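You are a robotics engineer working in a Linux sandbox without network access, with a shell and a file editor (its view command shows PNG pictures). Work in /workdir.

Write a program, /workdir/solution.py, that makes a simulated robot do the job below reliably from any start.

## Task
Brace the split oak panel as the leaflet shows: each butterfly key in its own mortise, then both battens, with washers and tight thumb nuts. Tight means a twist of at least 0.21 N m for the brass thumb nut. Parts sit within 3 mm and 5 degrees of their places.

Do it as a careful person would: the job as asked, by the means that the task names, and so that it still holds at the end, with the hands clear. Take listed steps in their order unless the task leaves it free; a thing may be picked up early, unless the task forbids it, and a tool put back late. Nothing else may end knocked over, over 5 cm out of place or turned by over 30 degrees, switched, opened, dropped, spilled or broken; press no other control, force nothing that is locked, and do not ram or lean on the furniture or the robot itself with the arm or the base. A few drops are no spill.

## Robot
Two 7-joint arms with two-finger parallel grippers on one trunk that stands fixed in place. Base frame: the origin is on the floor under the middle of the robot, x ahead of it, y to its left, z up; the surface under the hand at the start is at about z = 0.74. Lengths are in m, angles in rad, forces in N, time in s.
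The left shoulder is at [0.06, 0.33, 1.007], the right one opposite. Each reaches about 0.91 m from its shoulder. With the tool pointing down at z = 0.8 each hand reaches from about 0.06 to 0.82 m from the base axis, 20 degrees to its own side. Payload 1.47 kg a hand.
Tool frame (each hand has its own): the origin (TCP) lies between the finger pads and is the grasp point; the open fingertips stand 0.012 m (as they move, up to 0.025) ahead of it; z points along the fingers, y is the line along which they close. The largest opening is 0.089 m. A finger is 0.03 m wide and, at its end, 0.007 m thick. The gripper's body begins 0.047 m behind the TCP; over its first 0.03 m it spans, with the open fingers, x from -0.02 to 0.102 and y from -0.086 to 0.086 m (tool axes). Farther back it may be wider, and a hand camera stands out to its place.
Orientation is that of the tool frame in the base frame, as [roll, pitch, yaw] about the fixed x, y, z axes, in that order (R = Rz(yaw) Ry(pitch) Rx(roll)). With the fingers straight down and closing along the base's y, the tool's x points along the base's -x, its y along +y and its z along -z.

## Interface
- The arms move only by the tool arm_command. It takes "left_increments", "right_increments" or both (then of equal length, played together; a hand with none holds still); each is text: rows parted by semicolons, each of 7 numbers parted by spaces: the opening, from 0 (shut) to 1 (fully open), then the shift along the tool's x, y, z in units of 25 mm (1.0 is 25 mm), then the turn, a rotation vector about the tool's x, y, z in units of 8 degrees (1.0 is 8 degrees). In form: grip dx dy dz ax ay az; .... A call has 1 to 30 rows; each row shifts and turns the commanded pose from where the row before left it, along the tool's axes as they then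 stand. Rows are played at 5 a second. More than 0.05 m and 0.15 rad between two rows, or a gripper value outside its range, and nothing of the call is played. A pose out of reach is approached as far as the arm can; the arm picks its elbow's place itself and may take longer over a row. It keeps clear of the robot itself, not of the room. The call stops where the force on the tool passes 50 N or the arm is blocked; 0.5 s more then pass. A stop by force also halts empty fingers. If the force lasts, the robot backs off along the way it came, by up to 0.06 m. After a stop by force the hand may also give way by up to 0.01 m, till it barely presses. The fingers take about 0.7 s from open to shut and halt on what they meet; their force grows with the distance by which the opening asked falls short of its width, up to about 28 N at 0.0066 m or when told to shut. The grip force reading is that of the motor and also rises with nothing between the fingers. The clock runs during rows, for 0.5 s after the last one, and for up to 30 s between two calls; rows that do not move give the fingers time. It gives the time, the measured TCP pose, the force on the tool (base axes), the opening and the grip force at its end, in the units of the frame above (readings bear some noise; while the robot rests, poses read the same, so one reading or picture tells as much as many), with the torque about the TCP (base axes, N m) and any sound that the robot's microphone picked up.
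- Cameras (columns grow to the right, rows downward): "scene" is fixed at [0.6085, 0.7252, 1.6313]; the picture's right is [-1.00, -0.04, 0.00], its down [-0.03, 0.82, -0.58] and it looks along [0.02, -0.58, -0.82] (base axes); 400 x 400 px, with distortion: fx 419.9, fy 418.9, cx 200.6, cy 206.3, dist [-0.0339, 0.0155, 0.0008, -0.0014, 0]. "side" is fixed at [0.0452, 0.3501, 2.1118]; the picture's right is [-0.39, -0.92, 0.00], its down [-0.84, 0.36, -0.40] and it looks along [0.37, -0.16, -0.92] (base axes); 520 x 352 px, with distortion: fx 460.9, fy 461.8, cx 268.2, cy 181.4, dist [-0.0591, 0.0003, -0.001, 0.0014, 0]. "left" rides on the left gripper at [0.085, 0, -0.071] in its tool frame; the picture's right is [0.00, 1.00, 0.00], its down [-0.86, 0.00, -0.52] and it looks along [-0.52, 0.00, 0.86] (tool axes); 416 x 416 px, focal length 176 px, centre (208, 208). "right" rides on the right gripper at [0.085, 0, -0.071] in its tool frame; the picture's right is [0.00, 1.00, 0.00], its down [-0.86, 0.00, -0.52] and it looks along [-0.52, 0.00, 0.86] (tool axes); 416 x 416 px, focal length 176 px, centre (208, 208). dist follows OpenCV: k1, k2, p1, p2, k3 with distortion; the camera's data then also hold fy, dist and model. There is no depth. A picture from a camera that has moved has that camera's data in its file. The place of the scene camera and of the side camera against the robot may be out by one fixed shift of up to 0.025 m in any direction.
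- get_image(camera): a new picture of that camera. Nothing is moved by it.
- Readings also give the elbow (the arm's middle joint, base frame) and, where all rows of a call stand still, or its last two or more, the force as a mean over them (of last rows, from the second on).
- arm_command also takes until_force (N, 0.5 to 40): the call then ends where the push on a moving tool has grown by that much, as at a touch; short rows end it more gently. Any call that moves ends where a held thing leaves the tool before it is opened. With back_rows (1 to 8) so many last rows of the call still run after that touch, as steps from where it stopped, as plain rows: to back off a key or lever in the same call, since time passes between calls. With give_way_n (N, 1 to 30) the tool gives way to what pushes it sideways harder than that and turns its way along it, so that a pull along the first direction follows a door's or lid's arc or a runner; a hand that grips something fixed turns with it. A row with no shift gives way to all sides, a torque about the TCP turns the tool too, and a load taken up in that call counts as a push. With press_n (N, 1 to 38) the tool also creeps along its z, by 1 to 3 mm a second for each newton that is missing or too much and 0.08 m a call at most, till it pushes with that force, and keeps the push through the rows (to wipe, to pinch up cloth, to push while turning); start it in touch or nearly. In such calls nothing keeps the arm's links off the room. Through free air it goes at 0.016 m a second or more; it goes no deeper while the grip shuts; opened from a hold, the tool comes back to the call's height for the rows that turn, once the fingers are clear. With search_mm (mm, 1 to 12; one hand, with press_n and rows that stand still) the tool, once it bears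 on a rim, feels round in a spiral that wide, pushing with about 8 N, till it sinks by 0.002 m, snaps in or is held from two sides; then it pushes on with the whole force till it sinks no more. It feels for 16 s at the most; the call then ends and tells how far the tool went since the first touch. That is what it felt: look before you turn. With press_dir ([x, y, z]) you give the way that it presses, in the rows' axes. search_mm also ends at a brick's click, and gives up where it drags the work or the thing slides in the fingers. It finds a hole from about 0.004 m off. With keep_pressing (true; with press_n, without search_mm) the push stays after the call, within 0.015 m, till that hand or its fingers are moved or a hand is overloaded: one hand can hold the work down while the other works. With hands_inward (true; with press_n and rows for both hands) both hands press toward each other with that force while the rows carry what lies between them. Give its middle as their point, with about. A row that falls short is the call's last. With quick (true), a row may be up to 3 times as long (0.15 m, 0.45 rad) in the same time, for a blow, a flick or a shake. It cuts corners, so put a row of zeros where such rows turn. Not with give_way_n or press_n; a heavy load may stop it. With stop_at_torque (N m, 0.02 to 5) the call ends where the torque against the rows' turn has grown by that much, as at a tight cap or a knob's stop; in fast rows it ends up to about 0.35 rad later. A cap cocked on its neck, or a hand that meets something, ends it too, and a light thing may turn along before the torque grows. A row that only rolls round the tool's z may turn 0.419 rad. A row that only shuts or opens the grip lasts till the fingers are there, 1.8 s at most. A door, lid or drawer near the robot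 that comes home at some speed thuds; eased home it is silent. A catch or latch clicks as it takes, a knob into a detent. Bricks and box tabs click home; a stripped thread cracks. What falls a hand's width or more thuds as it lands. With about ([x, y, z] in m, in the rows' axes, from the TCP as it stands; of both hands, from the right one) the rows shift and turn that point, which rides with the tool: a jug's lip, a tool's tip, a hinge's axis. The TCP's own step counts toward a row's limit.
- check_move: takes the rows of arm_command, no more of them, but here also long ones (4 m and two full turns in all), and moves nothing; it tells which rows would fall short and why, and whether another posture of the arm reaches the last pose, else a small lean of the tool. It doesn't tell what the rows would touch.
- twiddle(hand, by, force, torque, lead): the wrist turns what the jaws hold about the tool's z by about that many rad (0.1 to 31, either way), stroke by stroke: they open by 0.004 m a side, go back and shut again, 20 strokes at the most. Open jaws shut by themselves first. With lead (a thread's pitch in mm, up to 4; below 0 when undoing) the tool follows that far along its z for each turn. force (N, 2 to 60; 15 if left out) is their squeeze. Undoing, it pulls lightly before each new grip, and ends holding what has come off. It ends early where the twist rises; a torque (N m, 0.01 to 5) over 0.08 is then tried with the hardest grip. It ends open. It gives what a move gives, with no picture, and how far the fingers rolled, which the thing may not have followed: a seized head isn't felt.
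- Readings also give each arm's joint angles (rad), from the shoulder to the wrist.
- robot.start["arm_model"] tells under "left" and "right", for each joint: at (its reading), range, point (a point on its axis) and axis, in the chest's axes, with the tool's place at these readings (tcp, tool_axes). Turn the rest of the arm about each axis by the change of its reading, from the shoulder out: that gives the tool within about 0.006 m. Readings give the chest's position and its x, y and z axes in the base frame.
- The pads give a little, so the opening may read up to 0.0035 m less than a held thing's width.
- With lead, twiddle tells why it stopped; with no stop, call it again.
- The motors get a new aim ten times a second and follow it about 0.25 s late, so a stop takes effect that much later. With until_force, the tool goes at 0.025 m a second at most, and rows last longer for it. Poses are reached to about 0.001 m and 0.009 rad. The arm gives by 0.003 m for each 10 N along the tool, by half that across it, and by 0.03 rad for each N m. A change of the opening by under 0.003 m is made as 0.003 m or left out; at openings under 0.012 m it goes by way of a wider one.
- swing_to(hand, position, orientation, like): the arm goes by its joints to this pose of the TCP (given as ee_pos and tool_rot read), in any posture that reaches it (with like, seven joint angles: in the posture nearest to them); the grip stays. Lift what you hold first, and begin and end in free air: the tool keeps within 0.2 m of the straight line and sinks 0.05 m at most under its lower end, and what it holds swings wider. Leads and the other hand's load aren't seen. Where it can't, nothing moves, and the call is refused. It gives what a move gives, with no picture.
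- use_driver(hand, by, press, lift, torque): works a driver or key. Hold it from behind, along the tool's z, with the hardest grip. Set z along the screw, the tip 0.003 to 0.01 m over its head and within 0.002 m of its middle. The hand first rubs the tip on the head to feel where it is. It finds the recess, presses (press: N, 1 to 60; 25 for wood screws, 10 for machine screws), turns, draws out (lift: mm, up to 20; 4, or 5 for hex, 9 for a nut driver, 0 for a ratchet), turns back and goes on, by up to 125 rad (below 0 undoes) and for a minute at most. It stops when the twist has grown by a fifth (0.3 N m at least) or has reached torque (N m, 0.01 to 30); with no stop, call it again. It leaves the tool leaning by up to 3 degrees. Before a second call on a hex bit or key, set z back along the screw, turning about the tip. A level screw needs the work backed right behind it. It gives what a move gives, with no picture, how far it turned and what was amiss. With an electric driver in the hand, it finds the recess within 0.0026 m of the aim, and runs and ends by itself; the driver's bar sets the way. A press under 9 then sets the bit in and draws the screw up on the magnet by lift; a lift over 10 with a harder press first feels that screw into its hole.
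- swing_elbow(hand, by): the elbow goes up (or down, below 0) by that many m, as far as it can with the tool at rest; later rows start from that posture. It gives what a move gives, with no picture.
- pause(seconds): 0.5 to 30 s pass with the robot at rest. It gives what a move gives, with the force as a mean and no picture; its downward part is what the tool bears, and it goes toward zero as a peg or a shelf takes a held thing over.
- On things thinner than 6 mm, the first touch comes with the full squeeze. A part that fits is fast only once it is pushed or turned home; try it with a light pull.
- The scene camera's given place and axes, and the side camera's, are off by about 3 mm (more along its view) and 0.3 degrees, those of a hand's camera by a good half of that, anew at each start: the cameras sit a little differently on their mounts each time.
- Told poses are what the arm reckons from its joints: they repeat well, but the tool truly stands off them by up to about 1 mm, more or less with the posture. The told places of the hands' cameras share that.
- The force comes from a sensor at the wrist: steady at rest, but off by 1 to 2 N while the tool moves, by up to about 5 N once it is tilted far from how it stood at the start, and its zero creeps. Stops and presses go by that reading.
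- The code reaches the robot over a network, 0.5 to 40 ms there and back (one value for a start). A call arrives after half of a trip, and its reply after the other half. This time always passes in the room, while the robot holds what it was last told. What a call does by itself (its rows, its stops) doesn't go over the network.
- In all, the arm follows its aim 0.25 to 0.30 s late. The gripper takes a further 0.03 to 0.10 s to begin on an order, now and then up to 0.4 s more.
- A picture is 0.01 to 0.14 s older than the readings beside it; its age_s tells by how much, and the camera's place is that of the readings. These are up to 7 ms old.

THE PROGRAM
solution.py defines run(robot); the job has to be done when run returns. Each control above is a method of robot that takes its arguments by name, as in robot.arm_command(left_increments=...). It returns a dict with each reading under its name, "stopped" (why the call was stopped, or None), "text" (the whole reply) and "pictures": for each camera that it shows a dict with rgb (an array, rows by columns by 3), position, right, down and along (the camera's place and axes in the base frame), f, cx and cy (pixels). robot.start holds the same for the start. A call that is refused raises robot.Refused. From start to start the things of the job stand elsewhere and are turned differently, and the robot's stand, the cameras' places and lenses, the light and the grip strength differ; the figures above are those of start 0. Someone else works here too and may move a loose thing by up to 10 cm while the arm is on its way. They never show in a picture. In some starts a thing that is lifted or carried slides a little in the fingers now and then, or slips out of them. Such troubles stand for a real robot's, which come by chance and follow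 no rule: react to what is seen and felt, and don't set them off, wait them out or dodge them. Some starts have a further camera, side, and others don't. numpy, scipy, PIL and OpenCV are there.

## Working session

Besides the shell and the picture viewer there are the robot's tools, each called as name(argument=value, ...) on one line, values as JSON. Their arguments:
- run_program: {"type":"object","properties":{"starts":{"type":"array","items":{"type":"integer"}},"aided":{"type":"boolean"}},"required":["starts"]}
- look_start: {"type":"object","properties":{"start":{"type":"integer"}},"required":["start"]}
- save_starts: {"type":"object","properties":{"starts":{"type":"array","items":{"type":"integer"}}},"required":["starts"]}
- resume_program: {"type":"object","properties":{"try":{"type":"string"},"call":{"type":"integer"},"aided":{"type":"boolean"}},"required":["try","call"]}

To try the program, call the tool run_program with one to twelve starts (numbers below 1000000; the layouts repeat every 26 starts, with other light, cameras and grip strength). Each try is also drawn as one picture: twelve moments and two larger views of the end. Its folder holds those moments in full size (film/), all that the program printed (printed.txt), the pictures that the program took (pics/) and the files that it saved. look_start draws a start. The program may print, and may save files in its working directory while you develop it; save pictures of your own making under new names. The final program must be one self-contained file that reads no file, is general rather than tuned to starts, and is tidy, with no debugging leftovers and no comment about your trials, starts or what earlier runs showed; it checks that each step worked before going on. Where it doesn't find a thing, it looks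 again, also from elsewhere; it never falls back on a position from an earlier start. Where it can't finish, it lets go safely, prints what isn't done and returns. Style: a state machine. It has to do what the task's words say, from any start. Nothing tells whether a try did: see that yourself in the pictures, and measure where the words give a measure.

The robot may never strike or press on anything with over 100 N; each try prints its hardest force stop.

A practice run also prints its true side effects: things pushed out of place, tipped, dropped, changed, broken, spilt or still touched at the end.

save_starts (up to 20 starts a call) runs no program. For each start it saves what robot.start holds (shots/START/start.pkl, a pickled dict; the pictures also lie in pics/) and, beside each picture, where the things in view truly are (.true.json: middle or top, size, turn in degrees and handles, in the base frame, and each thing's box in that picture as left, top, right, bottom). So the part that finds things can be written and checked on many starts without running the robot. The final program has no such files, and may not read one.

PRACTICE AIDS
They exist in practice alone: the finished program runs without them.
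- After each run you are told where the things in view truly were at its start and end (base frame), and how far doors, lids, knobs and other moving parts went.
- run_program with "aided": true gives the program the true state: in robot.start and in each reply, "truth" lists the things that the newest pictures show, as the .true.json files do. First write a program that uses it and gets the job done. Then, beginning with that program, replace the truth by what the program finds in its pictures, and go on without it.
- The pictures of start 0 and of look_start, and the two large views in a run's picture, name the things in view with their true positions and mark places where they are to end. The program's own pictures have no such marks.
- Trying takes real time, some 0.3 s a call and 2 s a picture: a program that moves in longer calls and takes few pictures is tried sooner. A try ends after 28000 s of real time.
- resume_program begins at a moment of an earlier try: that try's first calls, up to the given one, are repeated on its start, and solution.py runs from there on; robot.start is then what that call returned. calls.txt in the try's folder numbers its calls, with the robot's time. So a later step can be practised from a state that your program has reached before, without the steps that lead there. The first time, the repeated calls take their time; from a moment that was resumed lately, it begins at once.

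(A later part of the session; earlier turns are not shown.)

```bash
cd /workdir; cat src/f_search.py src/d_parts.py
```

```text
# --------------------------------------------------------------------------- parts that lie anyhow

class Palette:
    """The colours that the parts have in this light, learned from pictures of them."""
    BINS = np.array([24, 48, 48])
    LOWEST, STEP = np.float32([-2.6, -0.6, -1.1]), np.float32([0.15, 0.025, 0.04])

    def __init__(self):
        self.counts = {kind: np.zeros(self.BINS, np.float32) for kind in ("key", "batten", "washer", "nut")}

    def codes(self, view):
        cells = np.clip(((view.tint - view.cast - self.LOWEST) / self.STEP).astype(int), 0, self.BINS - 1)
        return np.ravel_multi_index(tuple(np.moveaxis(cells, -1, 0)), self.BINS)

    def count(self, codes):
        return np.bincount(codes, minlength=self.BINS.prod()).reshape(self.BINS).astype(np.float32)

    def learn(self, view, parts):
        codes = self.codes(view)
        for part in parts:
            if unit(view.camera[:3, 3] - part.frame[:3, 3])[2] > 0.55:
                inside = np.zeros_like(view.clear)
                for z in np.linspace(part.shape.collar, part.shape.height, 6):
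                    rim = view.project(apply(part.frame, at_height(outline(part.shape), z)))
                    cv2.fillPoly(inside, [np.round(rim * 16).astype(np.int32)], 1, shift=4)
                inside = cv2.erode(inside, np.ones((5, 5))) & view.clear
                self.counts[part.shape.kind] += self.count(codes[inside > 0])

    def chances(self, views, kind):
        """For each pixel of these views, how likely it is to show a part of this kind."""
        codes = [self.codes(view) for view in views]
        own = gaussian_filter(self.counts[kind], (1.5, 1.0, 1.0))
        every = sum(self.count(code[view.clear > 0]) for code, view in zip(codes, views))
        every = gaussian_filter(every, (1.0, 0.6, 0.6))
        own, every = own / (own.sum() + 1), every / (every.sum() + 1)
        return [(own / (own + every + 1e-5)).ravel()[code] for code in codes]


def stances(shape):
    """The turns that bring a part from upright to each way in which it can stand."""
    quarter = math.pi / 2
    turns = [(0.0, 0.0, 0.0), (quarter, 0.0, 0.0)]
    turns += {"nut": [(2 * quarter, 0.0, 0.0)], "key": [(0.0, quarter, 0.0)]}.get(shape.kind, [])
    return [pose(turn=turn) for turn in turns]


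class Silhouettes:
    """Rates poses of a part by how well its outline parts its own colour from the rest in some views."""
    # Of each round of improving: how many poses are kept, and by how much they are varied.
    ROUNDS = ((150, 0.004), (75, 0.003), (40, 0.003), (20, 0.002), (10, 0.0014), (6, 0.001), (4, 0.0006))

    def __init__(self, views, shape, palette):
        self.views, self.shape = views, shape
        self.chances = palette.chances(views, shape.kind)
        edges = part_edges(shape, 0.018 if shape is BATTEN else 0.007)
        outer = ~edges.creases & (np.sum(edges.points[:, :2] * edges.normals[:, :2], axis=1) > 0)
        for middle in bores(shape):
            outer &= np.linalg.norm(edges.points[:, :2] - middle, axis=1) > shape.bore
        self.points, self.faces = edges.points[outer], (edges.normals[outer], edges.others[outer])
        self.feet = edges.points[outer | (edges.points[:, 2] < shape.collar / 2)]

    def rate(self, frames, blur):
        """From 0 to 1 for each frame; the blur, in metres, sets how near a miss still counts."""
        total, weights = 0.0, 0.05 * len(self.points)
        outward = unit(sum(self.faces))
        tangents = unit(np.cross(*self.faces)).T
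        probes = np.vstack([self.points - outward * min(1.5 * blur, 0.004), self.points + outward * 2 * blur])
        probes = np.float32(np.column_stack([probes, np.ones(len(probes))]).T)
        for view, chance in zip(self.views, self.chances):
            local = np.float32((np.linalg.inv(view.camera) @ frames)[:, :3])
            eye = -np.einsum("nij,ni->nj", local[:, :, :3], local[:, :, 3])
            front, other = (eye @ faces.T > np.sum(faces * self.points, axis=1) for faces in self.faces)
            weight = (front != other) * np.sqrt(np.maximum(1 - (unit(eye) @ tangents) ** 2, 0))
            x, y, depth = np.moveaxis(local @ probes, 1, 0)
            scale = np.float32(view.focal) / np.maximum(depth, 0.01)
            size = blur * view.focal / np.median(np.linalg.norm(eye, axis=1))
            layers = np.dstack([cv2.GaussianBlur(chance, (0, 0), size * 0.6), view.clear.astype(np.float32)])
            columns, rows = np.float32(view.centre[0] + x * scale), np.float32(view.centre[1] + y * scale)
            inner, outer = np.split(cv2.remap(layers, columns, rows, cv2.INTER_LINEAR), 2, axis=1)
            weight = weight * inner[..., 1] * outer[..., 1]
            total = total + np.sum(weight * inner[..., 0] * (1 - outer[..., 0]), axis=1)
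            weights = weights + weight.sum(axis=1)
        return total / weights

    def spots(self, relief, odds, grid):
        """The places on a grid where the views agree on the part's colour: the likeliest first."""
        points = grid.points(0.0)
        floor = WORK_AREA.values(relief.heights, points)
        best = 0.0
        for share in (0.4, 0.9):
            points[..., 2] = floor + share * self.shape.height
            votes, weights = 0.0, 0.1
            for view, chance in zip(self.views, self.chances):
                weight = view.sees(points) * unit(view.camera[:3, 3] - points)[..., 2] ** 2
                votes, weights = votes + weight * view.sample(chance, view.project(points)), weights + weight
            best = np.maximum(best, votes / weights * WORK_AREA.values(odds, points))
        heat = cv2.GaussianBlur(np.float32(best ** 2), (0, 0), self.shape.length / 4 / grid.cell)
        rows, columns = np.nonzero((heat == cv2.dilate(heat, np.ones((9, 9)))) & (heat > 0.02))
        order = np.argsort(-heat[rows, columns])
        return [grid.place(row, column) for row, column in zip(rows[order], columns[order])]

    def gaps(self, frames, relief):
        """How far parts in these frames hover over what is under them."""
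        points = self.feet @ np.swapaxes(frames[..., :3, :3], -1, -2) + frames[..., None, :3, 3]
        return np.min(points[..., 2] - WORK_AREA.values(relief.floor, points), axis=-1)

    def climb(self, spot, relief, stance=None):
        """Try many ways for the part to lie round a spot, level in a stance or else anyhow, and improve on the best."""
        shape, random = self.shape, np.random.default_rng(1)
        level = stance is not None
        count, tries = (1500, 300) if level else (8000, 1600)
        turns = Rotation.from_rotvec(random.uniform(0, 2 * math.pi, (count, 1)) * UP)
        if not level:
            steepest = min(1.5, 0.1 / shape.length)
            turns = turns * Rotation.from_euler("YX", random.uniform(-1, 1, (count, 2)) * [steepest, math.pi])
        frames = np.tile(stance if level else np.eye(4), (count, 1, 1))
        frames[:, :3, :3] = turns.as_matrix() @ frames[:, :3, :3]
        middles = spot + random.normal(size=(count, 2)) * (0.003 + shape.length / 10)
        frames[:, :2, 3] = middles - frames[:, :2, :3] @ shape.middle
        frames[:, 2, 3] -= self.gaps(frames, relief)
        scores = self.rate(frames, 0.004)
        radii = np.array([math.hypot(shape.width, shape.height), shape.length, shape.length]) / 2
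        for (keep, step), _ in product(self.ROUNDS, range(2)):
            frames = frames[np.argsort(-scores)[:keep]]
            size = (len(frames), tries // len(frames) + 3)
            noise = random.normal(size=(*size, 6)) * step * (random.random((*size, 6)) < 0.6)
            noise[:, 1::3, 0] *= shape.length / shape.width
            noise[:, 0] = 0.0
            turns = noise[..., 3:] / radii
            if level:
                turns = noise[..., 5:] / radii[2] * stance[2, :3]
            moves = np.tile(np.eye(4), (*size, 1, 1))
            moves[..., :3, :3] = Rotation.from_rotvec(turns.reshape(-1, 3)).as_matrix().reshape(*size, 3, 3)
            moves[..., :3, 3] = noise[..., :3] + shape.middle - moves[..., :3, :3] @ shape.middle
            children = frames[:, None] @ moves
            if level or step > 0.0025:
                children[..., 2, 3] -= self.gaps(children, relief)
            rated = self.rate(children.reshape(-1, 4, 4), max(step, 0.0012)).reshape(size)
            frames, scores = children[np.arange(len(frames)), rated.argmax(axis=1)], rated.max(axis=1)
        return Part(shape, frames[scores.argmax()], scores.max())

    def search(self, spot, relief):
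        """The part's likeliest pose round a spot. Its inner edges decide between poses of like outline."""
        shape, found = self.shape, []
        guesses = [self.climb(spot, relief, stance) for stance in stances(shape)] + [self.climb(spot, relief)]
        guesses.append(Part(shape, turned_over(guesses[-1]), guesses[-1].score))
        for guess in guesses:
            level = guess not in guesses[-2:]
            turns = 0.002 + 0.1 * (np.abs(guess.frame[2, :3]) if level else np.ones(3))
            fit = fit_pose(self.views, part_edges(shape), guess.frame, (0.002, 0.002, 0.002, *turns), (4, 3, 2))
            score = self.rate(fit.frame[None], 0.0012)[0]
            adrift = ramp(abs(self.gaps(fit.frame, relief)), 0.002, 0.005)
            found.append((fit.match + 0.5 * score + 0.07 * level - 0.15 * adrift,
                          Part(shape, fit.frame, score * fit.match, True)))
        return levelled(max(found, key=lambda each: each[0])[1], relief)


def turned_over(part):
    return part.frame @ pose(2 * part.shape.middle, (math.pi, 0.0, 0.0))


def turned_about_middle(part, turn):
    middle = apply(part.frame, part.shape.middle)
    return replace(part, frame=pose(middle, turn) @ pose(-middle) @ part.frame)


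def squared_up(part):
    """The part turned into the nearest way in which it can stand."""
    sides = np.vstack([part.frame[:3, :3].T, -part.frame[:3, :3].T])
    top = sides[np.argmax(sides[:, 2])]
    return turned_about_middle(part, unit(np.cross(top, UP)) * angle_between(top, UP))


def lying(part):
    """The part as it will come to lie once it is let go just over the table."""
    square = squared_up(part)
    return replace(square, frame=raised(square.frame, TABLE_Z - square.corners()[:, 2].min()))


def levelled(part, relief):
    """The same part in its plainest frame, and standing squarely on what is under it if it very nearly does."""
    if part.tilt > math.pi / 2 and not part.shape.collar:
        part = replace(part, frame=turned_over(part))
    if part.shape.round:
        part = replace(part, frame=part.frame @ flat(0, 0, 0, math.atan2(part.frame[2, 1], part.frame[2, 0])))
    square = squared_up(part)
    if np.abs(square.corners() - part.corners())[:, 2].max() > 0.0018:
        return part
    core = apply(square.frame, 0.8 * part_points(part.shape) + 0.2 * part.shape.middle)
    gap = square.corners()[:, 2].min() - WORK_AREA.values(relief.floor, core).max()
    return replace(square, frame=raised(square.frame, -gap if abs(gap) < 0.003 else 0.0))
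# --------------------------------------------------------------------------- the loose parts

@dataclass(eq=False)
class Part:
    shape: Shape
    frame: np.ndarray
    score: float = 0.0
    inspected: bool = False         # whether its frame comes from a close look from all sides

    @property
    def position(self):
        return apply(self.frame, self.shape.middle)[:2]

    @property
    def tilt(self):
        return angle_between(self.frame[:3, 2], UP)

    def corners(self, grow=0.0):
        """The corners of a convex body round the part."""
        rim = outline(self.shape)
        rim = rim + grow * np.sign(rim)
        return apply(self.frame, np.vstack([at_height(rim, 0.0), at_height(rim, self.shape.height)]))

    @property
    def footprint(self):
        return cv2.convexHull(np.float32(self.corners()[:, :2]))[:, 0]


def likeness(kind, contrast):
    """How well a tint, taken against the ground round it, suits the top of a part of this kind."""
    light, red, yellow = np.moveaxis(contrast, -1, 0)
    if kind == "key":
        return (ramp(red + 0.3 * light, 0.02, 0.07) * ramp(light, 0.65, 0.45)
                * ramp(red, 0.45, 0.3) * ramp(yellow, 0.5, 0.35))
    if kind == "batten":
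        return ramp(light, 0.2, 0.45) * ramp(yellow, 0.5, 0.35) * ramp(yellow, -0.1, 0.0)
    if kind == "washer":
        return ramp(light, 0.35, 0.7) * ramp(yellow, 0.0, -0.08)
    return ramp(yellow + 0.5 * light, 0.3, 0.5) * ramp(yellow, -0.1, 0.03) * ramp(red, 0.45, 0.3)


def evidence(views, kind, grid, z):
    """Blend the views on the plane z: likeness, and the edges' directions as doubled angles."""
    total, weights = np.zeros((grid.rows, grid.columns, 3), np.float32), 0.0
    for view in views:
        tint, seen = view.from_above(view.tint, grid, z)
        ground, _ = view.from_above(view.ground, grid, z)
        down, across = (cv2.Sobel(tint * np.float32([1, 2, 0.7]), -1, *order, scale=1 / 8)
                        for order in ((0, 1), (1, 0)))
        a, b, c = (np.sum(p * q, axis=2) for p, q in ((down, down), (down, across), (across, across)))
        strength = a + c + (grid.cell * 9) ** 2
        rays = unit(grid.points(z) - view.camera[:3, 3])
        weight = (cv2.erode(seen.astype(np.uint8), None) * rays[..., 2] ** 4).astype(np.float32)[..., None]
        total += weight * np.dstack([likeness(kind, tint - ground), (a - c) / strength, 2 * b / strength])
        weights = weights + weight
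    return total / (weights + 0.01)


def template(shape, yaw, cell):
    """What `evidence` shows of a part's top: like inside and unlike round it, with edges between."""
    reach = cell * math.ceil((math.hypot(shape.length, shape.width) / 2 + 0.008) / cell)
    fine = Grid.around((0, 0), reach + cell / 3, reach + cell / 3, cell / 3)
    top = fine.paint([turned(outline(shape), yaw)])
    fine.paint([turned(circle(shape.bore) + middle, yaw) for middle in bores(shape)], 0.0, top)
    solid = top.astype(np.uint8)
    depth = fine.depths(solid) - fine.depths(1 - solid)
    inside, outside = (depth > 0.001) & (depth < 0.008), (depth < -0.001) & (depth > -0.007)
    down, across = np.gradient(cv2.GaussianBlur(top, (0, 0), 1.5))
    slope = np.hypot(down, across) + 1e-9
    layers = np.dstack([inside / inside.sum() - outside / outside.sum(),
                        (down ** 2 - across ** 2) / slope / slope.sum(), 2 * down * across / slope / slope.sum()])
    return 9 * cv2.resize(layers.astype(np.float32), None, fx=1 / 3, fy=1 / 3, interpolation=cv2.INTER_AREA)


def match(views, shapes, grid, base=TABLE_Z):
    """Where parts of these shapes, all of one kind, may lie on the level `base`: best first, none overlapping."""
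    layers = cv2.split(evidence(views, shapes[0].kind, grid, base + shapes[0].height))
    found = []
    for shape in shapes:
        yaws = np.linspace(0, math.pi, 1 if shape.round else round(shape.length / grid.cell), endpoint=False)
        best, best_yaw = np.zeros_like(layers[0]), np.zeros_like(layers[0])
        for yaw in yaws:
            like, *edge = (cv2.filter2D(layer, -1, kernel, borderType=cv2.BORDER_CONSTANT)
                           for layer, kernel in zip(layers, cv2.split(template(shape, yaw, grid.cell))))
            score = np.sqrt(np.maximum(like, 0) * np.maximum(sum(edge), 0))
            best_yaw[score > best], best = yaw, np.maximum(score, best)
        for row, column in zip(*np.nonzero((best == cv2.dilate(best, np.ones((9, 9)))) & (best > 0.25))):
            found.append(Part(shape, flat(*grid.place(row, column), base, best_yaw[row, column]), best[row, column]))
    kept = []
    for part in sorted(found, key=lambda part: -part.score):
        if not any(overlap(part, other) for other in kept):
            kept.append(part)
    return kept


def overlap(part, other):
    hulls = [each.footprint * 1000 for each in (part, other)]
    return cv2.intersectConvexConvex(*hulls)[0] > 0.15 * min(map(cv2.contourArea, hulls))


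def sorted_out(finds, shapes):
    """Of these finds, the best set that has each shape at most as often as it is listed.

    Finds that overlap are one and the same thing: a nut that glints also passes for a washer.
    """
    things = []
    for part in sorted(finds, key=lambda part: -part.score):
        thing = next((thing for thing in things if any(overlap(part, other) for other in thing.values())), None)
        if thing is None:
            things.append({part.shape: part})
        else:
            thing.setdefault(part.shape, part)
    scores = [[thing[shape].score if shape in thing else 0.0 for thing in things] for shape in shapes]
    return [things[j][shapes[i]] for i, j in zip(*linear_sum_assignment(scores, maximize=True)) if scores[i][j]]


@lru_cache(maxsize=None)
def part_edges(shape, spacing=0.003):
    """A part's rims, bores and upright corners. Of a bevel, the middle makes the outline."""
    def ring(diameter):
        return circle(diameter, round(math.pi * diameter / spacing) + 2)

    def add(points, normals, others, crease):
        pieces.append((points, *np.broadcast_arrays(normals, others, points)[:2], np.full(len(points), crease)))

    pieces = []
    body = ring(shape.length) if shape.round else outline(shape)
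    rims = [(body, shape.collar, -1, shape.bevel), (body, shape.height, 1, shape.bevel)]
    rims += [(ring(shape.bore)[::-1] + middle, z, cap, 0.0)
             for middle in bores(shape) for z, cap in ((0.0, -1), (shape.height, 1))]
    for (rim, z, cap, bevel), crease in product(rims, (False, True)):
        margin = 0.002 if bevel and not shape.round else 0.0
        points, normals = along_edges(rim, z - cap * bevel * (1 if crease else 0.5), spacing, margin)
        add(points - normals * bevel * (0 if crease else 0.5), normals, cap * UP, crease)
    if shape.collar:        # its rim shows only from underneath
        points, normals = along_edges(ring(COLLAR_WIDTH), 0.0005, spacing)
        add(points, unit(normals - 0.3 * UP), -UP, True)
    sides = along_edges(body, 0.0, 1.0)[1]
    levels = np.arange(shape.collar + 0.004, shape.height - 0.003, spacing)
    for corner, before, after in zip(body, np.roll(sides, 1, axis=0), sides):
        if np.cross(before, after)[2] > 0:
            add(np.array([[*corner, z] for z in levels]), before, after, False)
    points, normals, others, creases = map(np.concatenate, zip(*pieces))
    return Edges(points, normals, others, spacing * 0.7, creases)


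def bore_error(view, frame):
    """How far along a batten in this frame the darkest spot of its top lies from one of its holes."""
    along = np.arange(-0.085, 0.085, 0.001)
    lines = apply(frame, np.array([[[x, y, BATTEN.height] for y in (-0.007, 0.0, 0.007)] for x in along]))
    left, middle, right = view.sample(view.tint[..., 0], view.project(lines)).T
    darkness = gaussian_filter((np.minimum(left, right) - middle) * view.sees(lines).all(axis=1), 2.0)
    return abs(abs(along[darkness.argmax()]) - STUD_X)


def bare_table(views, panel, grid):
    """For each cell, how surely it shows the bare wood of the table that the panel lies on."""
    around = apply(panel, along_edges(rectangle(*np.add(PANEL_SIZE, 0.14)), -PANEL_HEIGHT, 0.004)[0])
    total, weights = 0.0, 0.02
    for view in views:
        samples = view.sample(view.ground, view.project(around))[view.sees(around)]
        if len(samples) >= 20:
            tint, seen = view.from_above(view.tint, grid, TABLE_Z)
            bare = np.all(np.abs(tint - np.median(samples, axis=0)) < [0.55, 0.06, 0.13], axis=2)
            weight = seen * unit(grid.points(TABLE_Z) - view.camera[:3, 3])[..., 2] ** 4
            total, weights = total + weight * bare, weights + weight
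    return cv2.medianBlur(np.float32(np.zeros((grid.rows, grid.columns)) + total / weights), 5)
```

```bash
cd /workdir; cat src/f_plan.py
```

```text
# --------------------------------------------------------------------------- room to move

WORK_AREA = Grid.around((0.60, 0.10), 0.50, 0.80, 0.002)
MARGINS = (0.002, 0.004, 0.008, 0.014)


def filled(blocks, spacing):
    """Points all through six-sided blocks, each given by its eight corners."""
    clouds = []
    for block in blocks:
        cloud = block.reshape(2, 2, 2, 3)
        for axis in range(3):
            low, high = np.take(cloud, 0, axis), np.take(cloud, 1, axis)
            count = 1 + math.ceil(np.linalg.norm(high - low, axis=-1).max() / spacing)
            cloud = np.linspace(low, high, count, axis=axis)
        clouds.append(cloud.reshape(-1, 3))
    return np.vstack(clouds)


@lru_cache(maxsize=1024)
def finger_points(opening):
    blocks = finger_blocks(opening)
    return np.vstack([filled(blocks[::3], 0.004), filled(blocks, 0.008)])


@lru_cache(maxsize=None)
def part_points(shape):
    half_x, half_y = shape.length / 2, shape.width / 2
    return filled([box_corners((-half_x, half_x), (-half_y, half_y), (0.0, shape.height))], 0.008)


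BODY_POINTS = filled(BODY_BLOCKS, 0.02)


class Relief:
    """How high things stand over each cell of the work area."""

    def __init__(self, panel, leaflet, parts, bare):
        self.bare, self.grown = bare, {}
        self.wall = None if leaflet is None else leaflet @ flat(LEAFLET_DEPTH + 0.005, 0.0, 0.0)    # right behind it
        mat = rectangle(*np.add(PANEL_SIZE, 2 * CRADLE_MARGIN))
        block = rectangle(BLOCK_LENGTH, BLOCK_LENGTH)
        tops = [(mat, MAT_HEIGHT - PANEL_HEIGHT)]
        tops += [(block + corner - np.sign(corner) * BLOCK_LENGTH / 2, BLOCK_HEIGHT - PANEL_HEIGHT) for corner in mat]
        tops += [(rectangle(*PANEL_SIZE), 0.0)] + [(mortise(key), -MORTISE_DEPTH) for key in KEYS]
        things = [apply(stud, at_height(circle(0.007), 0.0)) for stud in studs(panel)]
        things += [apply(part.frame, at_height(outline(part.shape), part.shape.height)) if part.tilt < 0.01
                   else at_height(part.footprint, part.corners()[:, 2].max()) for part in parts]
        heights = np.full((WORK_AREA.rows, WORK_AREA.columns), TABLE_Z, np.float32)
        for top in [apply(panel, at_height(*top)) for top in tops] + sorted(things, key=lambda top: top[0, 2]):
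            WORK_AREA.paint([top], top[0, 2], heights)
        self.tent = np.zeros_like(heights)
        if leaflet is not None:
            x, y, _ = np.moveaxis(apply(np.linalg.inv(leaflet), WORK_AREA.points(TABLE_Z)), -1, 0)
            slope = ramp(x, -0.006, LEAFLET_LEAN - 0.006) * LEAFLET_HEIGHT * (np.abs(y) < LEAFLET_WIDTH / 2 + 0.005)
            self.tent = np.float32(slope + 0.02 * (x > LEAFLET_DEPTH + 0.005))      # with the foot of the wall
        self.heights = np.maximum(heights, TABLE_Z + self.tent)
        self.floor = cv2.erode(self.heights, np.ones((3, 3)))

    def over(self, points, margin):
        """How far each point is above the highest thing within the margin round it."""
        if margin not in self.grown:
            size = 2 * round(margin / WORK_AREA.cell) + 1
            self.grown[margin] = cv2.dilate(self.heights, cv2.getStructuringElement(cv2.MORPH_ELLIPSE, (size, size)))
        return points[:, 2] - WORK_AREA.values(self.grown[margin], points)

    def off_wall(self, points):
        """How far the nearest of these points is from the wall."""
        return math.inf if self.wall is None else np.min((self.wall[:3, 3] - points) @ self.wall[:3, 0])

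    def touches(self, tool, opening, margin=MARGINS[0]):
        """Whether the gripper at this pose comes within the margin of something; its body keeps farther off."""
        for points, aside, above in ((finger_points(round(opening, 3)), margin, 0.0),
                                     (BODY_POINTS, 2 * margin + 0.004, 0.006)):
            points = apply(tool, points)
            if self.over(points, aside).min() < above or self.off_wall(points) < aside:
                return True
        return False

    def crowding(self, tool, opening):
        """The cost of the things round the gripper at this pose; endless where it would touch one."""
        cost = next((price for margin, price in zip(MARGINS, (math.inf, 0.5, 0.15, 0.04))
                     if self.touches(tool, opening, margin)), 0.0)
        fingers = apply(tool, finger_points(round(opening, 3)))
        low = fingers[fingers[:, 2] < TABLE_Z + 0.02]
        return cost + (0.5 * np.mean(1 - WORK_AREA.values(self.bare, low)) if len(low) else 0.0)

    def headroom(self, tool, points):
        """How far the tool has to rise for these points of it to pass well over everything."""
        places = apply(tool, points)
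        foreign = TABLE_Z + 0.02 * (1 - WORK_AREA.values(self.bare, places)) - places[:, 2]
        return 0.015 + max(-self.over(places, 0.02).min(), foreign.max())

    def route(self, hand, goal, opening):
        """Poses that take a hand up, across and down to the goal, no higher than they need to be."""
        points = [finger_points(round(width, 3)) for width in (hand.opening, opening)] + [BODY_POINTS]
        if hand.held:
            points.append(apply(hand.held.frame, part_points(hand.held.shape)))
        points, start, routes = np.vstack(points), hand.tool, []
        straight = hand.way_through([goal], 0.01)
        detours = [(back, [flat(-back, 0.0, 0.0) @ straight[len(straight) // 2]]) for back in (0.0, 0.07, 0.14, 0.22)]
        for back in (0.05, 0.10, 0.17):         # draw back, turn in the open and go in again
            line = max(start[0, 3], goal[0, 3]) - back
            detours.append((2 * back, [flat(min(line - end[0, 3], 0.0), 0.0, 0.0) @ end for end in (start, goal)]))
        for price, vias in detours:
            path = hand.way_through([*vias, goal], 0.025 if hand.held else 0.04)
            level = max(tool[2, 3] + self.headroom(tool, points) for tool in path)
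            path = [raised(tool, max(level - tool[2, 3], 0.0)) for tool in path]
            price += 100 * max(0.015 - min(self.off_wall(apply(tool, points)) for tool in path), 0.0)
            routes.append((price + 6 * level + 20 * max(strain(hand.name, tool) for tool in path), path))
        return min(routes, key=lambda route: route[0])[1] + [goal]

    def free_spots(self, radius):
        """Places on the bare table with this much room round them."""
        free = (self.bare > 0.5) & (self.heights < TABLE_Z + 0.001)
        return WORK_AREA.points(TABLE_Z)[::10, ::10][WORK_AREA.depths(free)[::10, ::10] > radius]


def stray_odds(relief, panel, parts, look_alikes):
    """How apt a lost part is to turn up on each cell.

    Most of all on the panel, on the bare wood round it and where the parts lie now; less so on small things in
    between, or off the table close to a part; and not on the other work round about, some of which stands tall.
    """
    things = [panel_corners(panel, 2 * CRADLE_MARGIN)[:4]] + [np.split(part.corners(0.01), 2)[0] for part in parts]
    free = WORK_AREA.paint(things, 1.0, np.float32(relief.bare > 0.5)) * (relief.tent < 0.005)
    _, stretches = cv2.connectedComponents(np.uint8(WORK_AREA.depths(free) > 0.006))
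    own = stretches == WORK_AREA.values(stretches, panel[:3, 3])
    amid = WORK_AREA.depths(WORK_AREA.depths(~own) < 0.045) > 0.044
    near = WORK_AREA.paint([circle(0.24) + part.position for part in parts])
    WORK_AREA.paint([circle(0.05) + thing.position for thing in look_alikes], 0.0, near)
    return (0.5 * own + 0.5 * np.maximum(amid, near)) * (relief.tent < 0.005)


# --------------------------------------------------------------------------- grips

TILTS = (0.0, 0.07, -0.07, 0.14, -0.14, 0.21, 0.3, -0.25, 0.4, -0.45, 0.5, 0.6, 0.7, 0.8, 0.9, 1.0)
FITTING_TILT = 0.15         # a part is fitted with the tool at least this upright
MAX_ROLL = 0.8
SKEWS = ((0.0, 0.0), (0.25, 0.0), (-0.25, 0.0), (0.0, 0.12), (0.0, -0.12), (0.0, 0.24), (0.0, -0.24))   # yaw, roll
PAD_SPOTS = (0.0, 0.007, -0.007, 0.0125, -0.0125)       # where a part may lie across the pads' width
PAD_DEPTH, PAD_RIM = 0.008, 0.0015                      # and how far in from their tips, at the most and the least
TIP_CLEARANCE = 0.0012
RELEASE = 0.010             # how much the fingers open to let go
HOVER = 0.05
DRAG_TILTS, DRAG_SLACK = (0.0, 0.3, 0.6, 0.8, 0.9, 1.0, 1.1), 0.015     # to drag, the arm may stretch right out


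@dataclass(frozen=True)
class Hold:
    """A line through a part along which the fingers can close, in the part's frame."""
    point: tuple
    axis: tuple
    width: float
    tip: float = 0.0        # if the part can be fitted while held so: the height of the fingers' lowest corner

    def squared(self, part, tool):
        """The part's frame in the tool's, once the pads have squared it up between them."""
        held = np.linalg.inv(tool) @ part.frame
        point, axis = apply(held, np.array(self.point)), held[:3, :3] @ self.axis
        return pose(point * [1, 0, 1], np.cross(axis, [0, 1, 0])) @ pose(-point) @ held


def holds(shape):
    faces = [Hold((0.0, 0.0, shape.height / 2), (0, 0, sign), shape.height) for sign in (1, -1)]
    if shape.round:
        z, tip = (0.0055, TIP_CLEARANCE) if shape is WASHER else (0.0095, 0.003)
        return [Hold((0.0, 0.0, z), (x, y, 0), shape.width, tip) for x, y in circle(2.0, 24)] + faces
    if shape is BATTEN:
        return [hold for x in (0.0, -0.02, 0.02, -0.045, 0.045) for sign in (1, -1) for hold in (
            Hold((x, 0.0, 0.011), (0, sign, 0), shape.width, 0.005 * (abs(x) < 0.03)),
            Hold((x, 0.0, shape.height / 2), (0, 0, sign), shape.height))]
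    across = shape.waist + (shape.width - shape.waist) * FINGER_HALF_WIDTH / (shape.length / 2)
    return [hold for sign in (1, -1) for hold in (Hold((0.0, 0.0, 0.014), (sign, 0, 0), shape.length, 0.012),
                                                  Hold((0.0, 0.0, 0.014), (0, sign, 0), across))] + faces


def same_ways(shape, frame):
    """The frames in which a part looks just as it does in this one."""
    turns = np.radians(np.arange(0, 360, 15 if shape.round else 180))
    return [frame @ flat(0.0, 0.0, 0.0, turn) for turn in turns]


def backed_off(tool, by):
    """The tool drawn back from between what it grips: upward, but in the plane of its pads."""
    return pose(by * unit(UP - tool[2, 1] * tool[:3, 1])) @ tool


def posture_cost(name, tool, slack=0.0):
    """Endless out of reach; else it grows toward the limits of the arm."""
    if not (in_reach(name, tool, slack) and in_reach(name, raised(tool, HOVER), max(slack, 0.006))):
        return math.inf
    span, turn = wrist(name, tool)
    return (0.15 * float(ramp(span, WRIST_REACH - 0.03, WRIST_REACH))
            + 0.6 * float(ramp(wrist_bend(name, tool), LEAST_BEND, 0.0))
            + 0.03 * abs(turn) + 0.2 * max(abs(turn) - 2.0, 0.0))


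def best_landing(name, held, frames, relief, opening):
    """The cheapest of these frames to set a part down in, held so in the tool's frame: (cost, frame)."""
    best = (math.inf, None)
    for frame in frames:
        tool = frame @ np.linalg.inv(held)
        cost = posture_cost(name, tool)
        if cost < best[0]:
            best = min(best, (cost + relief.crowding(tool, opening), frame), key=lambda option: option[0])
    return best


def righting(shape, held):
    """How to lean the tool so that a held part comes to stand as near upright as it can.

    Returns the cost of the work that is then left, and the lean in the tool's axes.
    """
    options = []
    for up in (held[:3, 2], -held[:3, 2])[:1 if shape.collar else 2]:
        axis, angle = unit(np.cross(up, -UP) + [0.0, 1e-9, 0.0]), angle_between(up, -UP)
        limit = 1 / max(abs(axis[0]) / MAX_ROLL, axis[1] / max(TILTS), axis[1] / min(TILTS))
        topples = math.atan2(COLLAR_WIDTH if shape.collar else shape.width, shape.height) - 0.15
        quarters = 0 if angle - limit < topples else 1 if angle - limit < math.pi / 2 + 0.3 else 2
        wanted = angle - quarters * math.pi / 2
        options.append((3 * quarters + 2 * max(wanted - limit, 0.0), axis * min(wanted, limit)))
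    return min(options, key=lambda option: option[0])


@dataclass
class Grip:
    cost: float
    hand: str = None
    hold: Hold = None
    tool: np.ndarray = None
    opening: float = 0.0    # of the fingers as they go down round the part
    place: object = None    # where the part goes straight to; without one it is first set down in easy reach


class GripPlanner:
    """Looks for the cheapest way to pick a part up: for one of its places if it can go there at once."""

    def __init__(self, part, relief, places, panel, failed):
        self.part, self.relief, self.places, self.panel, self.failed = part, relief, places, panel, failed
        self.corners = part.corners()
        self.best = Grip(math.inf)

    def plan(self, names):
        ways = []
        for hold, (yaw, roll) in product(holds(self.part.shape), SKEWS):
            x, y, z = self.part.frame[:3, :3] @ hold.axis
            slope = math.asin(np.clip(z, -1, 1)) + roll
            if abs(slope) <= MAX_ROLL and not (yaw and self.part.shape.kind != "key"):
                line = flat(0, 0, 0, math.atan2(y, x) - math.pi / 2 + yaw) @ pose(turn=(slope, 0.0, 0.0))
                cost = abs(slope) + abs(yaw) + abs(roll) * (1.5 + 20 * hold.width) + 4 * abs(hold.point[0])
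                fits = hold.tip and not (yaw or roll) and self.part.tilt < 0.01
                ways += [(cost + abs(tilt), hold, line, tilt, True) for tilt in TILTS
                         if fits and abs(tilt) < FITTING_TILT]
                ways += [(cost + abs(tilt) + 1.0, hold, line, tilt, False) for tilt in TILTS]
        for cost, hold, line, tilt, direct in sorted(ways, key=lambda way: way[0]):
            if cost >= self.best.cost:
                break
            tool = line @ tool_pose((0.0, 0.0, 0.0), 0.0, tilt)
            if not direct:
                cost += righting(self.part.shape, hold.squared(self.part, tool))[0]
            for name in names:
                if cost < self.best.cost:
                    self.weigh(cost, name, hold, tool, direct)
        return self.best if self.best.hand else None

    def placings(self, hold, tool, opening, direct):
        """Poses of a tool, turned like this one, that have the hold's line between the pads, with their costs."""
        point = apply(self.part.frame, np.array(hold.point))
        reach = min((finger_points(round(width, 3)) @ tool[2, :3]).min() for width in (opening, hold.width))
        lowest = self.corners[:, 2].min() + (hold.tip if direct else TIP_CLEARANCE)
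        aside, _, ahead = np.abs((self.part.frame[:3, :3] @ hold.axis) @ tool[:3, :3]) * hold.width / 2
        for spot, rise in [(0.0, 0.0)] if direct else product(PAD_SPOTS, (0.0, 0.003, 0.006)):
            rim = pose(point) @ tool @ pose((-spot, 0.0, -fingertip(hold.width)))
            depth = min((lowest - reach - rim[2, 3]) / tool[2, 2], PAD_DEPTH + ahead) - rise
            if direct or (depth - ahead >= PAD_RIM and abs(spot) + aside <= FINGER_HALF_WIDTH - PAD_RIM):
                cost = 0.0 if direct else 20 * abs(spot) + 60 * (PAD_DEPTH + ahead - depth)
                yield cost, rim @ pose((0.0, 0.0, depth))

    def weigh(self, cost, name, hold, turned_tool, direct):
        extent = 2 * np.abs((self.corners - apply(self.part.frame, np.array(hold.point))) @ turned_tool[:3, 1]).max()
        for play, price in ((0.018, 0.0), (0.011, 0.2), (0.006, 0.7)):
            opening = min(extent + play, MAX_OPENING)
            for extra, tool in self.placings(hold, turned_tool, opening, direct):
                total = cost + price + extra + 20 * max(extent + 0.006 - MAX_OPENING, 0.0)
                if total < self.best.cost:
                    total += posture_cost(name, tool) + sum(alike(tool, other) for other in self.failed)
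                if total >= self.best.cost or any(self.relief.touches(*stage) for stage in (
                        (tool, opening), (tool, hold.width), (backed_off(tool, 0.02), opening))):
                    continue
                onward, place = self.best_place(name, hold, tool) if direct else (0.0, None)
                total += self.relief.crowding(tool, opening) + onward
                if total < self.best.cost:
                    self.best = Grip(total, name, hold, tool, opening, place)

    def best_place(self, name, hold, tool):
        held = hold.squared(self.part, tool)
        options = [(best_landing(name, held, same_ways(place.shape, self.panel @ place.seat), self.relief,
                                 hold.width + RELEASE)[0] + place.price(name, self.panel), place)
                   for place in self.places]
        return min(options, key=lambda option: option[0], default=(math.inf, None))


def alike(tool, other):
    return distance(tool[:3, 3], other[:3, 3]) < 0.015 and np.trace(tool[:3, :3].T @ other[:3, :3]) > 2.9


def drags(part, relief, failed):
    """Ways to slide a part under the tips of the shut fingers, into the most room first: (cost, hand, tool, way)."""
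    points, middle = apply(part.frame, part_edges(part.shape).points), apply(part.frame, part.shape.middle)
    halves = np.array([part.shape.length, part.shape.width, part.shape.height]) / 2
    top = middle + UP / np.max(np.abs(part.frame[2, :3]) / halves)
    base = points[:, 2].min()
    level = (np.abs(relief.heights - base) < 0.003) & ((relief.bare > 0.5) | (base > TABLE_Z + 0.003))
    room = WORK_AREA.depths(level)
    ways = []
    for way in at_height(np.vstack([circle(2 * length, 24) for length in (0.025, 0.045, 0.07)]), 0.0):
        swept = points + np.linspace(0.1 * way, way, 10)[:, None]
        snags = np.mean(WORK_AREA.values(relief.floor, swept) > swept[..., 2] + 0.002)
        cramped = ramp(WORK_AREA.values(room, points + way), 0.025, 0.0).mean()
        ways.append((60 * snags + 2 * cramped + 3 * np.linalg.norm(way) + 4 * unit(middle)[:2] @ way[:2], way))
    tools = []
    for name, yaw, tilt, share in product(SIDE, np.radians(np.arange(0, 360, 15)), DRAG_TILTS, (0.0, 0.5)):
        toward = ((SHOULDER[name] - middle) * [1, 1, 0]) @ part.frame[:3, :3]
        spot = top + share * part.frame[:3, :3] @ (halves * unit(halves * toward))       # its middle, or its near side
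        tool = tool_pose((0.0, 0.0, 0.0), yaw, tilt)
        tips = apply(tool, finger_points(0.0))
        tool = pose(spot - tips[tips[:, 2] < tips[:, 2].min() + 1e-4].mean(axis=0)) @ tool
        cost = tilt + share + posture_cost(name, tool, DRAG_SLACK) + 60 * max(wrist(name, tool)[0] - WRIST_REACH, 0.0)
        if cost < math.inf and not relief.touches(tool, 0.0):
            tools.append((cost + sum(alike(tool, other) for other in failed), name, tool))
    tools.sort(key=lambda each: each[0])
    for cost, way in sorted(ways, key=lambda each: each[0]):
        for price, name, tool in tools:
            stages = [pose(share * way) @ tool for share in (0.25, 0.5, 0.75, 1.0)]
            if all(in_reach(name, stage, DRAG_SLACK) and not relief.touches(stage, 0.0) for stage in stages):
                yield cost + price, name, tool, way
                break


# --------------------------------------------------------------------------- the leaflet's steps

@dataclass(eq=False)
class Place:
    """Where a part belongs, in the panel's frame."""
    name: str
    shape: Shape
    seat: np.ndarray        # the part's frame once it is home
    entry: float            # its height over the seat when it first meets the mortise's rim or the stud
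    slide: float = 0.0      # its height over the seat when it has been pushed as far as it goes
    done: bool = False

    def price(self, name, panel):
        """A nut has to be turned with the tool upright, which takes more reach than setting it on."""
        if self.shape is not NUT:
            return 0.0
        x, y, z = (panel @ self.seat)[:3, 3]
        return posture_cost(name, tool_pose((x, y, z + 0.03), bearing(name, (x, y)) + math.pi))

    def has(self, part, panel):
        """Whether this part sits here, as far down as a push would take it."""
        there = np.linalg.inv(panel @ self.seat) @ part.frame
        askew = 0.0 if part.shape.round else abs(wrap(heading(there), math.pi))
        return (part.shape is self.shape and part.tilt < 0.25 and askew < 0.06
                and math.hypot(*there[:2, 3]) < 0.004 and -0.004 < there[2, 3] < self.slide + 0.003)


def leaflet_steps():
    sides = {"first": -1, "second": 1}
    corners = {f"{end} stud of the {side} batten": (sx * STUD_X, sy * STUD_Y)
               for side, sy in sides.items() for end, sx in (("far", 1), ("near", -1))}
    on_washer = BATTEN.height + WASHER.height
    return [[Place(key.name, key, flat(0.0, MORTISE_Y[key], -MORTISE_DEPTH), MORTISE_DEPTH) for key in KEYS],
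            [Place(f"{side} batten", BATTEN, flat(0.0, sy * STUD_Y, 0.0), STUD_HEIGHT) for side, sy in sides.items()],
            [Place(f"washer on the {name}", WASHER, flat(*xy, BATTEN.height), STUD_HEIGHT - BATTEN.height)
             for name, xy in corners.items()],
            [Place(f"thumb nut on the {name}", NUT, flat(*xy, on_washer), STUD_HEIGHT - on_washer,
                   STUD_HEIGHT - on_washer - NUT_LEAD_IN) for name, xy in corners.items()]]
```

```bash
cd /workdir; cat dev/t_sv.py dev/t_show.py dev/offline.py; ls runs/031_start161* | head -20; ls runs/031_start161*/ | wc -l; cat dev/log.py | head -120
```

```text
from t_show import *
import sys
run=sys.argv[1]; pat=sys.argv[2]
V=views(run,pat)
if len(sys.argv)>3: V=V[int(sys.argv[3]):int(sys.argv[4])]
print([v.file for v in V])
util.save('show.png',util.sheet([util.u8(v.rgb) for v in V],3))
from offline import *
import util
def views(run,pat):
    V=util.views(S,run,pat)
    for v in V: v.cast=v.extra['cast']
    return V
if __name__=='__main__':
    run,call=sys.argv[1],int(sys.argv[2]); J=load(run,call); ims=[]
    V=[views(run,'%03d_*'%int(n))[0] for n in sys.argv[3:]]
    place=next(p for p in J.places if p.name==V[0].extra['place']); part=S.Part(place.shape,V[0].extra['panel']@place.seat)
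    sil=S.Silhouettes(V,part.shape,J.palette)
    for v,c in zip(V,sil.chances):
        u,w=np.round(v.project(part.frame[None,:3,3])[0]).astype(int); r=60
        crop=lambda im: util.up(np.pad(im,((r,r),(r,r))+((0,0),)*(im.ndim-2))[w:w+2*r,u:u+2*r],3)
        ims+=[util.u8(v.rgb)[28:388,28:388],util.u8(crop(v.rgb)),util.u8(crop(c*255*(0.5+0.5*v.clear)))]
        print(v.file,S.Silhouettes([v],part.shape,J.palette).rate(part.frame[None],0.002))
    util.save('show.png',util.sheet(ims,3))
import sys,glob,gzip,pickle,types; sys.path.insert(0,'/workdir/dev')
import numpy as np, cv2, sol as S
np.set_printoptions(precision=3,suppress=True,linewidth=200)
def load(run,call):
    f=sorted(glob.glob(f'/workdir/runs/{run}/s_{call:04d}_*.pkl.gz'))[0]; D=pickle.load(gzip.open(f,'rb'))
    shapes={s.name:s for s in (*S.KEYS,S.BATTEN,S.WASHER,S.NUT)}
    P=lambda p: p and S.Part(shapes[p[0]],p[1],0.9,p[2])
    J=S.Job(types.SimpleNamespace(start=D['readings']))
    J.panel,J.leaflet,J.bare=D['panel'],D['leaflet'],cv2.imdecode(D['bare'],0).astype(np.float32)/255
    J.loose=[P(p) for p in D['loose']]
    if D.get('odds') is not None: J.odds=cv2.imdecode(D['odds'],0).astype(np.float32)/200
    else:
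        D0=pickle.load(gzip.open(sorted(glob.glob(f'/workdir/runs/{run}/s_*choose*'))[0],'rb'))
        J.odds=S.stray_odds(S.Relief(J.panel,J.leaflet,[],J.bare),J.panel,[P(p) for p in D0['loose']],[P(p) for p in D0.get('strangers',[])])
    J.palette=S.Palette(); J.palette.counts={k:v.astype(np.float32) for k,v in D['palette'].items()}
    J.last_seen,J.leads,J.failed_grips,J.fit_tries=D['last_seen'],D['leads'],D['failed'],D['fit_tries']
    for p,d in zip(J.places,D['done']): p.done=d
    for n,(m,h,w,g,c) in D['hands'].items(): H=J.hands[n]; H.mount,H.held,H.held_width,H.grip,H.cast=m,P(h),w,g,c
    J.hand=J.hands[D['hand']]; J.part=P(D['part']); J.place=next((p for p in J.places if p.name==D['place']),None)
    return J
calls.txt
film
film.png
log.txt
pics
printed.txt
s_0047_choose.pkl.gz
s_0076_choose.pkl.gz
s_0102_choose.pkl.gz
s_0130_choose.pkl.gz
s_0145_recover.pkl.gz
s_0147_choose.pkl.gz
s_0163_choose.pkl.gz
s_0178_recover.pkl.gz
s_0198_choose.pkl.gz
s_0224_choose.pkl.gz
s_0254_choose.pkl.gz
s_0283_choose.pkl.gz
s_0310_choose.pkl.gz
s_0334_choose.pkl.gz
233
import pickle as _pickle, sys as _sys, re as _re, time as _time
np.set_printoptions(precision=1,suppress=True,linewidth=200)
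_count=[0]; _L=open('log.txt','w'); _T=[0.0]; _N=[0]; _JOB=[None]; _SEEN={}
def _log(*a): _L.write('%6.1f #%d '%(_T[0],_N[0])+' '.join(str(x) for x in a)+'\n'); _L.flush()
_print=print
def print(*a): _print('%.0f'%_T[0],*[str(x)[:130] for x in a]); _log('PRINT',*a)
def _six(A,B):
    d=np.linalg.inv(A)@B; return np.r_[d[:3,3],Rotation.from_matrix(d[:3,:3]).as_rotvec()]*1000
def _state():
    f=_sys._getframe(1)
    while f and f.f_code.co_name.upper() not in State.__members__: f=f.f_back
    return f.f_code.co_name if f else 'x'
_look=Hand.look
def _logged_look(self):
    v=_look(self)
    tag=_state()+('D' if _sys._getframe(1).f_code.co_name=='look_from' else '')
    J=_JOB[0]
    _pickle.dump(dict(png=cv2.imencode('.png',v.rgb.astype(np.uint8))[1],f=v.focal,cx=208.,cy=208.,tool=v.tool,opening=v.opening,mount=v.mount,cast=v.cast,hand=self.name,t=self.readings['t'],truth=self.readings.get('truth'),
        panel=J and J.panel,leaflet=J and J.leaflet,held=self.held and (self.held.shape.name,self.held.frame),place=J and J.place and J.place.name,done=J and [p.name for p in J.places if p.done],part=J and J.part and (J.part.shape.name,J.part.frame)),open('v_%03d_%s_%s.pkl'%(_count[0],self.name[0],tag),'wb'))
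    _log('  look',_count[0],tag); v.number=_count[0]; _count[0]+=1
    return v
Hand.look=_logged_look
_call=Hand.call
def _logged_call(self,control,**k):
    j0=self.read('joint angles'); p0=self.tool; t0=self.readings['t']
    r=_call(self,control,**k); _N[0]+=1; _T[0]=self.readings['t']
    if control.startswith('swing'): _log('    SWING',self.name[0],control,np.round(j0,2).tolist(),'->',np.round(self.read('joint angles'),2).tolist(),'tool moved',_six(p0,self.tool)[:3],r['stopped'],'%.1fs'%(_T[0]-t0)); return r
    if control!='get_image':
        opt={a:b for a,b in k.items() if 'increments' not in a and a not in('press_dir','hand')}
        if control=='arm_command' and _sys._getframe(2).f_code.co_name=='go' and _sys._getframe(2).f_locals.get('_') is not None: _log('    RETRY go from',p0[:3,3]*1000,'to',self.tool[:3,3]*1000,'goal',_sys._getframe(2).f_locals['goals'][-1][:3,3]*1000)
        short=_re.findall(r'fell short[^\n]*|[^\n]*(?:first touch|sound|rolled|search)[^\n]*',r['text'])
        if opt or r['stopped'] or short or _sys._getframe(2).f_code.co_name=='open_to':
            _log('   ',self.name[0],control[:7],opt,'pos',self.tool[:3,3]*1000,'w %.1f'%(self.opening*1000),'F',self.read('ft_force'),'Tz %.3f'%self.read('wrist_torque')[2],'yaw %.3f'%yaw_and_lean(self.tool)[0],'j7 %.2f'%self.turn,'STOP '+r['stopped'][:70] if r['stopped'] else '',[s[:160] for s in short] or '')
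    return r
Hand.call=_logged_call
_fit_pose=fit_pose
def fit_pose(views,edges,frame,*a,**k):
    r=_fit_pose(views,edges,frame,*a,**k); n=_sys._getframe(1).f_code.co_name
    if n!='search': _log('  fit',n,_six(frame,r.frame),'match %.2f seen %.2f'%(r.match,r.seen))
    return r
def _parts(tr): return [(t['name'].split()[-1][:3]+t['name'][0],*[round(c*1000) for c in t['centre']],t['yaw'],t.get('tilt')) for t in tr or [] if any(k in t['name'] for k in('key','batten','washer','thumb'))]
def _near(J,kind,at):
    return sorted([p for p in _parts(J.hand.readings.get('truth')) if p[0][:3]==kind[:3]],key=lambda p:np.linalg.norm(p[1:3]-np.array(at[:2])*1000))[:1]
def _pd(p): return '%s %s tilt %.0f yaw %.0f sc %.2f'%(p.shape.name,apply(p.frame,p.shape.middle)*1000,np.degrees(p.tilt),np.degrees(heading(p.frame)),p.score)
_search=Silhouettes.search
def _logged_search(self,spot,relief):
    p=_search(self,spot,relief); _log('  found',_pd(p),'truth',_near(_JOB[0],p.shape.kind,p.position)); return p
Silhouettes.search=_logged_search
_shows=Job.shows
def _logged_shows(self,views,part):
    r=_shows(self,views,part); _log('  shows %.2f'%r,part.shape.name,apply(part.frame,part.shape.middle)*1000,'truth',_near(self,part.shape.kind,part.position)); return r
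Job.shows=_logged_shows
def _dump(J,name):
    P=lambda p: p and (p.shape.name,p.frame,p.inspected)
    _pickle.dump(dict(state=name,panel=J.panel,leaflet=J.leaflet,bare=cv2.imencode('.png',(J.bare*255).astype(np.uint8))[1],loose=[P(p) for p in J.loose],odds=None if J.odds is None else cv2.imencode('.png',(J.odds*200).astype(np.uint8))[1],done=[p.done for p in J.places],hand=J.hand and J.hand.name,
        palette=J.palette and {k:v.astype(np.uint16) for k,v in J.palette.counts.items()},last_seen=J.last_seen,leads=J.leads,failed=J.failed_grips,fit_tries=J.fit_tries,
        hands={n:(h.mount,P(h.held),h.held_width,h.grip,h.cast) for n,h in J.hands.items()},part=P(J.part),place=J.place and J.place.name,readings={k:v for k,v in J.hands['left'].readings.items() if k.startswith(('left_','right_'))}),__import__('gzip').open('s_%04d_%s.pkl.gz'%(_N[0],name),'wb',1))
def _gd(g,part):
    yaw,lean=yaw_and_lean(g.tool); l=lean@g.tool[:3,:3]; h=g.hold.squared(part,g.tool); p=apply(h,np.array(g.hold.point))
    ax=(part.frame[:3,:3]@g.hold.axis)@g.tool[:3,:3]
    return f'{g.hand[0]} w{g.hold.width*1000:.0f} t{l[1]:.2f} r{l[0]:.2f} skew{np.arccos(min(ax[1],1)):.2f} u{p[0]*1000:.0f} d{(fingertip(g.hold.width)-p[2])*1000:.1f} o{(g.opening-g.hold.width)*1000:.0f} c{g.cost:.2f} {g.place.name if g.place else "STAGE"}'
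def _wrap(name):
    f=getattr(Job,name)
    def g(self,*a,**k):
        _JOB[0]=self; c0=_time.process_time()
        if name in('recover','thread','choose','set_down'): _dump(self,name)
        _log(name.upper(),self.hand and self.hand.name,self.place.name if name in('fit','tighten','check') else '')
        try: r=f(self,*a,**k)
        finally:
            if name=='pick' and self.grip: _log('  grip',_pd(self.part),_gd(self.grip,self.part))
        if name=='survey': _log('  loose',[(p.shape.name[:7],*np.round(p.position,3).tolist(),round(float(p.score),2)) for p in self.loose])
        if name=='calibrate': _log('  panel',self.panel[:3,3]*1000)
        if name=='search': _log('  leads',np.array(self.leads)*1000 if not self.leads else [(l*1000).round().tolist() for l in self.leads])
        if _time.process_time()-c0>8: _log('  CPU %.0f'%(_time.process_time()-c0))
        return r
    setattr(Job,name,g)
for _s in State:
    if _s is not State.DONE: _wrap(_s.name.lower())
_sighting=Job.sighting
def _logged_sighting(self,view,part):
    r=_sighting(self,view,part); _log('  sight',part.shape.name,r and ('%.2f'%r.score,(r.position-part.position)*1000)); return r
Job.sighting=_logged_sighting
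_settle=Hand.settle
def _logged_settle(self,goal,**k):
    _settle(self,goal,**k); _log('  settled',(self.tool[:3,3]-goal[:3,3])*1000,_six(goal,self.tool)[3:],'goal',goal[:3,3]*1000)
Hand.settle=_logged_settle
_go=Hand.go
def _logged_go(self,*goals,**k):
    try: _go(self,*goals,**k)
    except Setback:
        _log('  MISS',self.name,'at',self.tool[:3,3]*1000,'goal',goals[-1][:3,3]*1000,'miss %.3f %.2f'%self.miss(goals[-1]),'span %.3f turn %.2f'%wrist(self.name,goals[-1]),self.read('joint angles').round(2).tolist(),'|',' '.join(l for l in self.readings['text'].split('\n') if not _re.match(r'(left|right|chest|t:)',l))[:300]); raise
Hand.go=_logged_go
_tw=Hand.twist_up_to
def _logged_tw(self,twist):
    seen=[]; play=self.play
    def p(*a,**k): r=play(*a,**k); seen.append(round(self.twist*100)); return r
    self.play=p
    try: r=_tw(self,twist)
    finally: del self.play
    _log('  PROOF',r,'%.3f'%twist,seen); return r
Hand.twist_up_to=_logged_tw
_plan_landing=Job.plan_landing
def _logged_landing(self,lean):
    r=_plan_landing(self,lean); _log('  landing lean',np.round(lean,2).tolist(),r is not None and _pd(Part(self.hand.held.shape,r))); return r
Job.plan_landing=_logged_landing
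```

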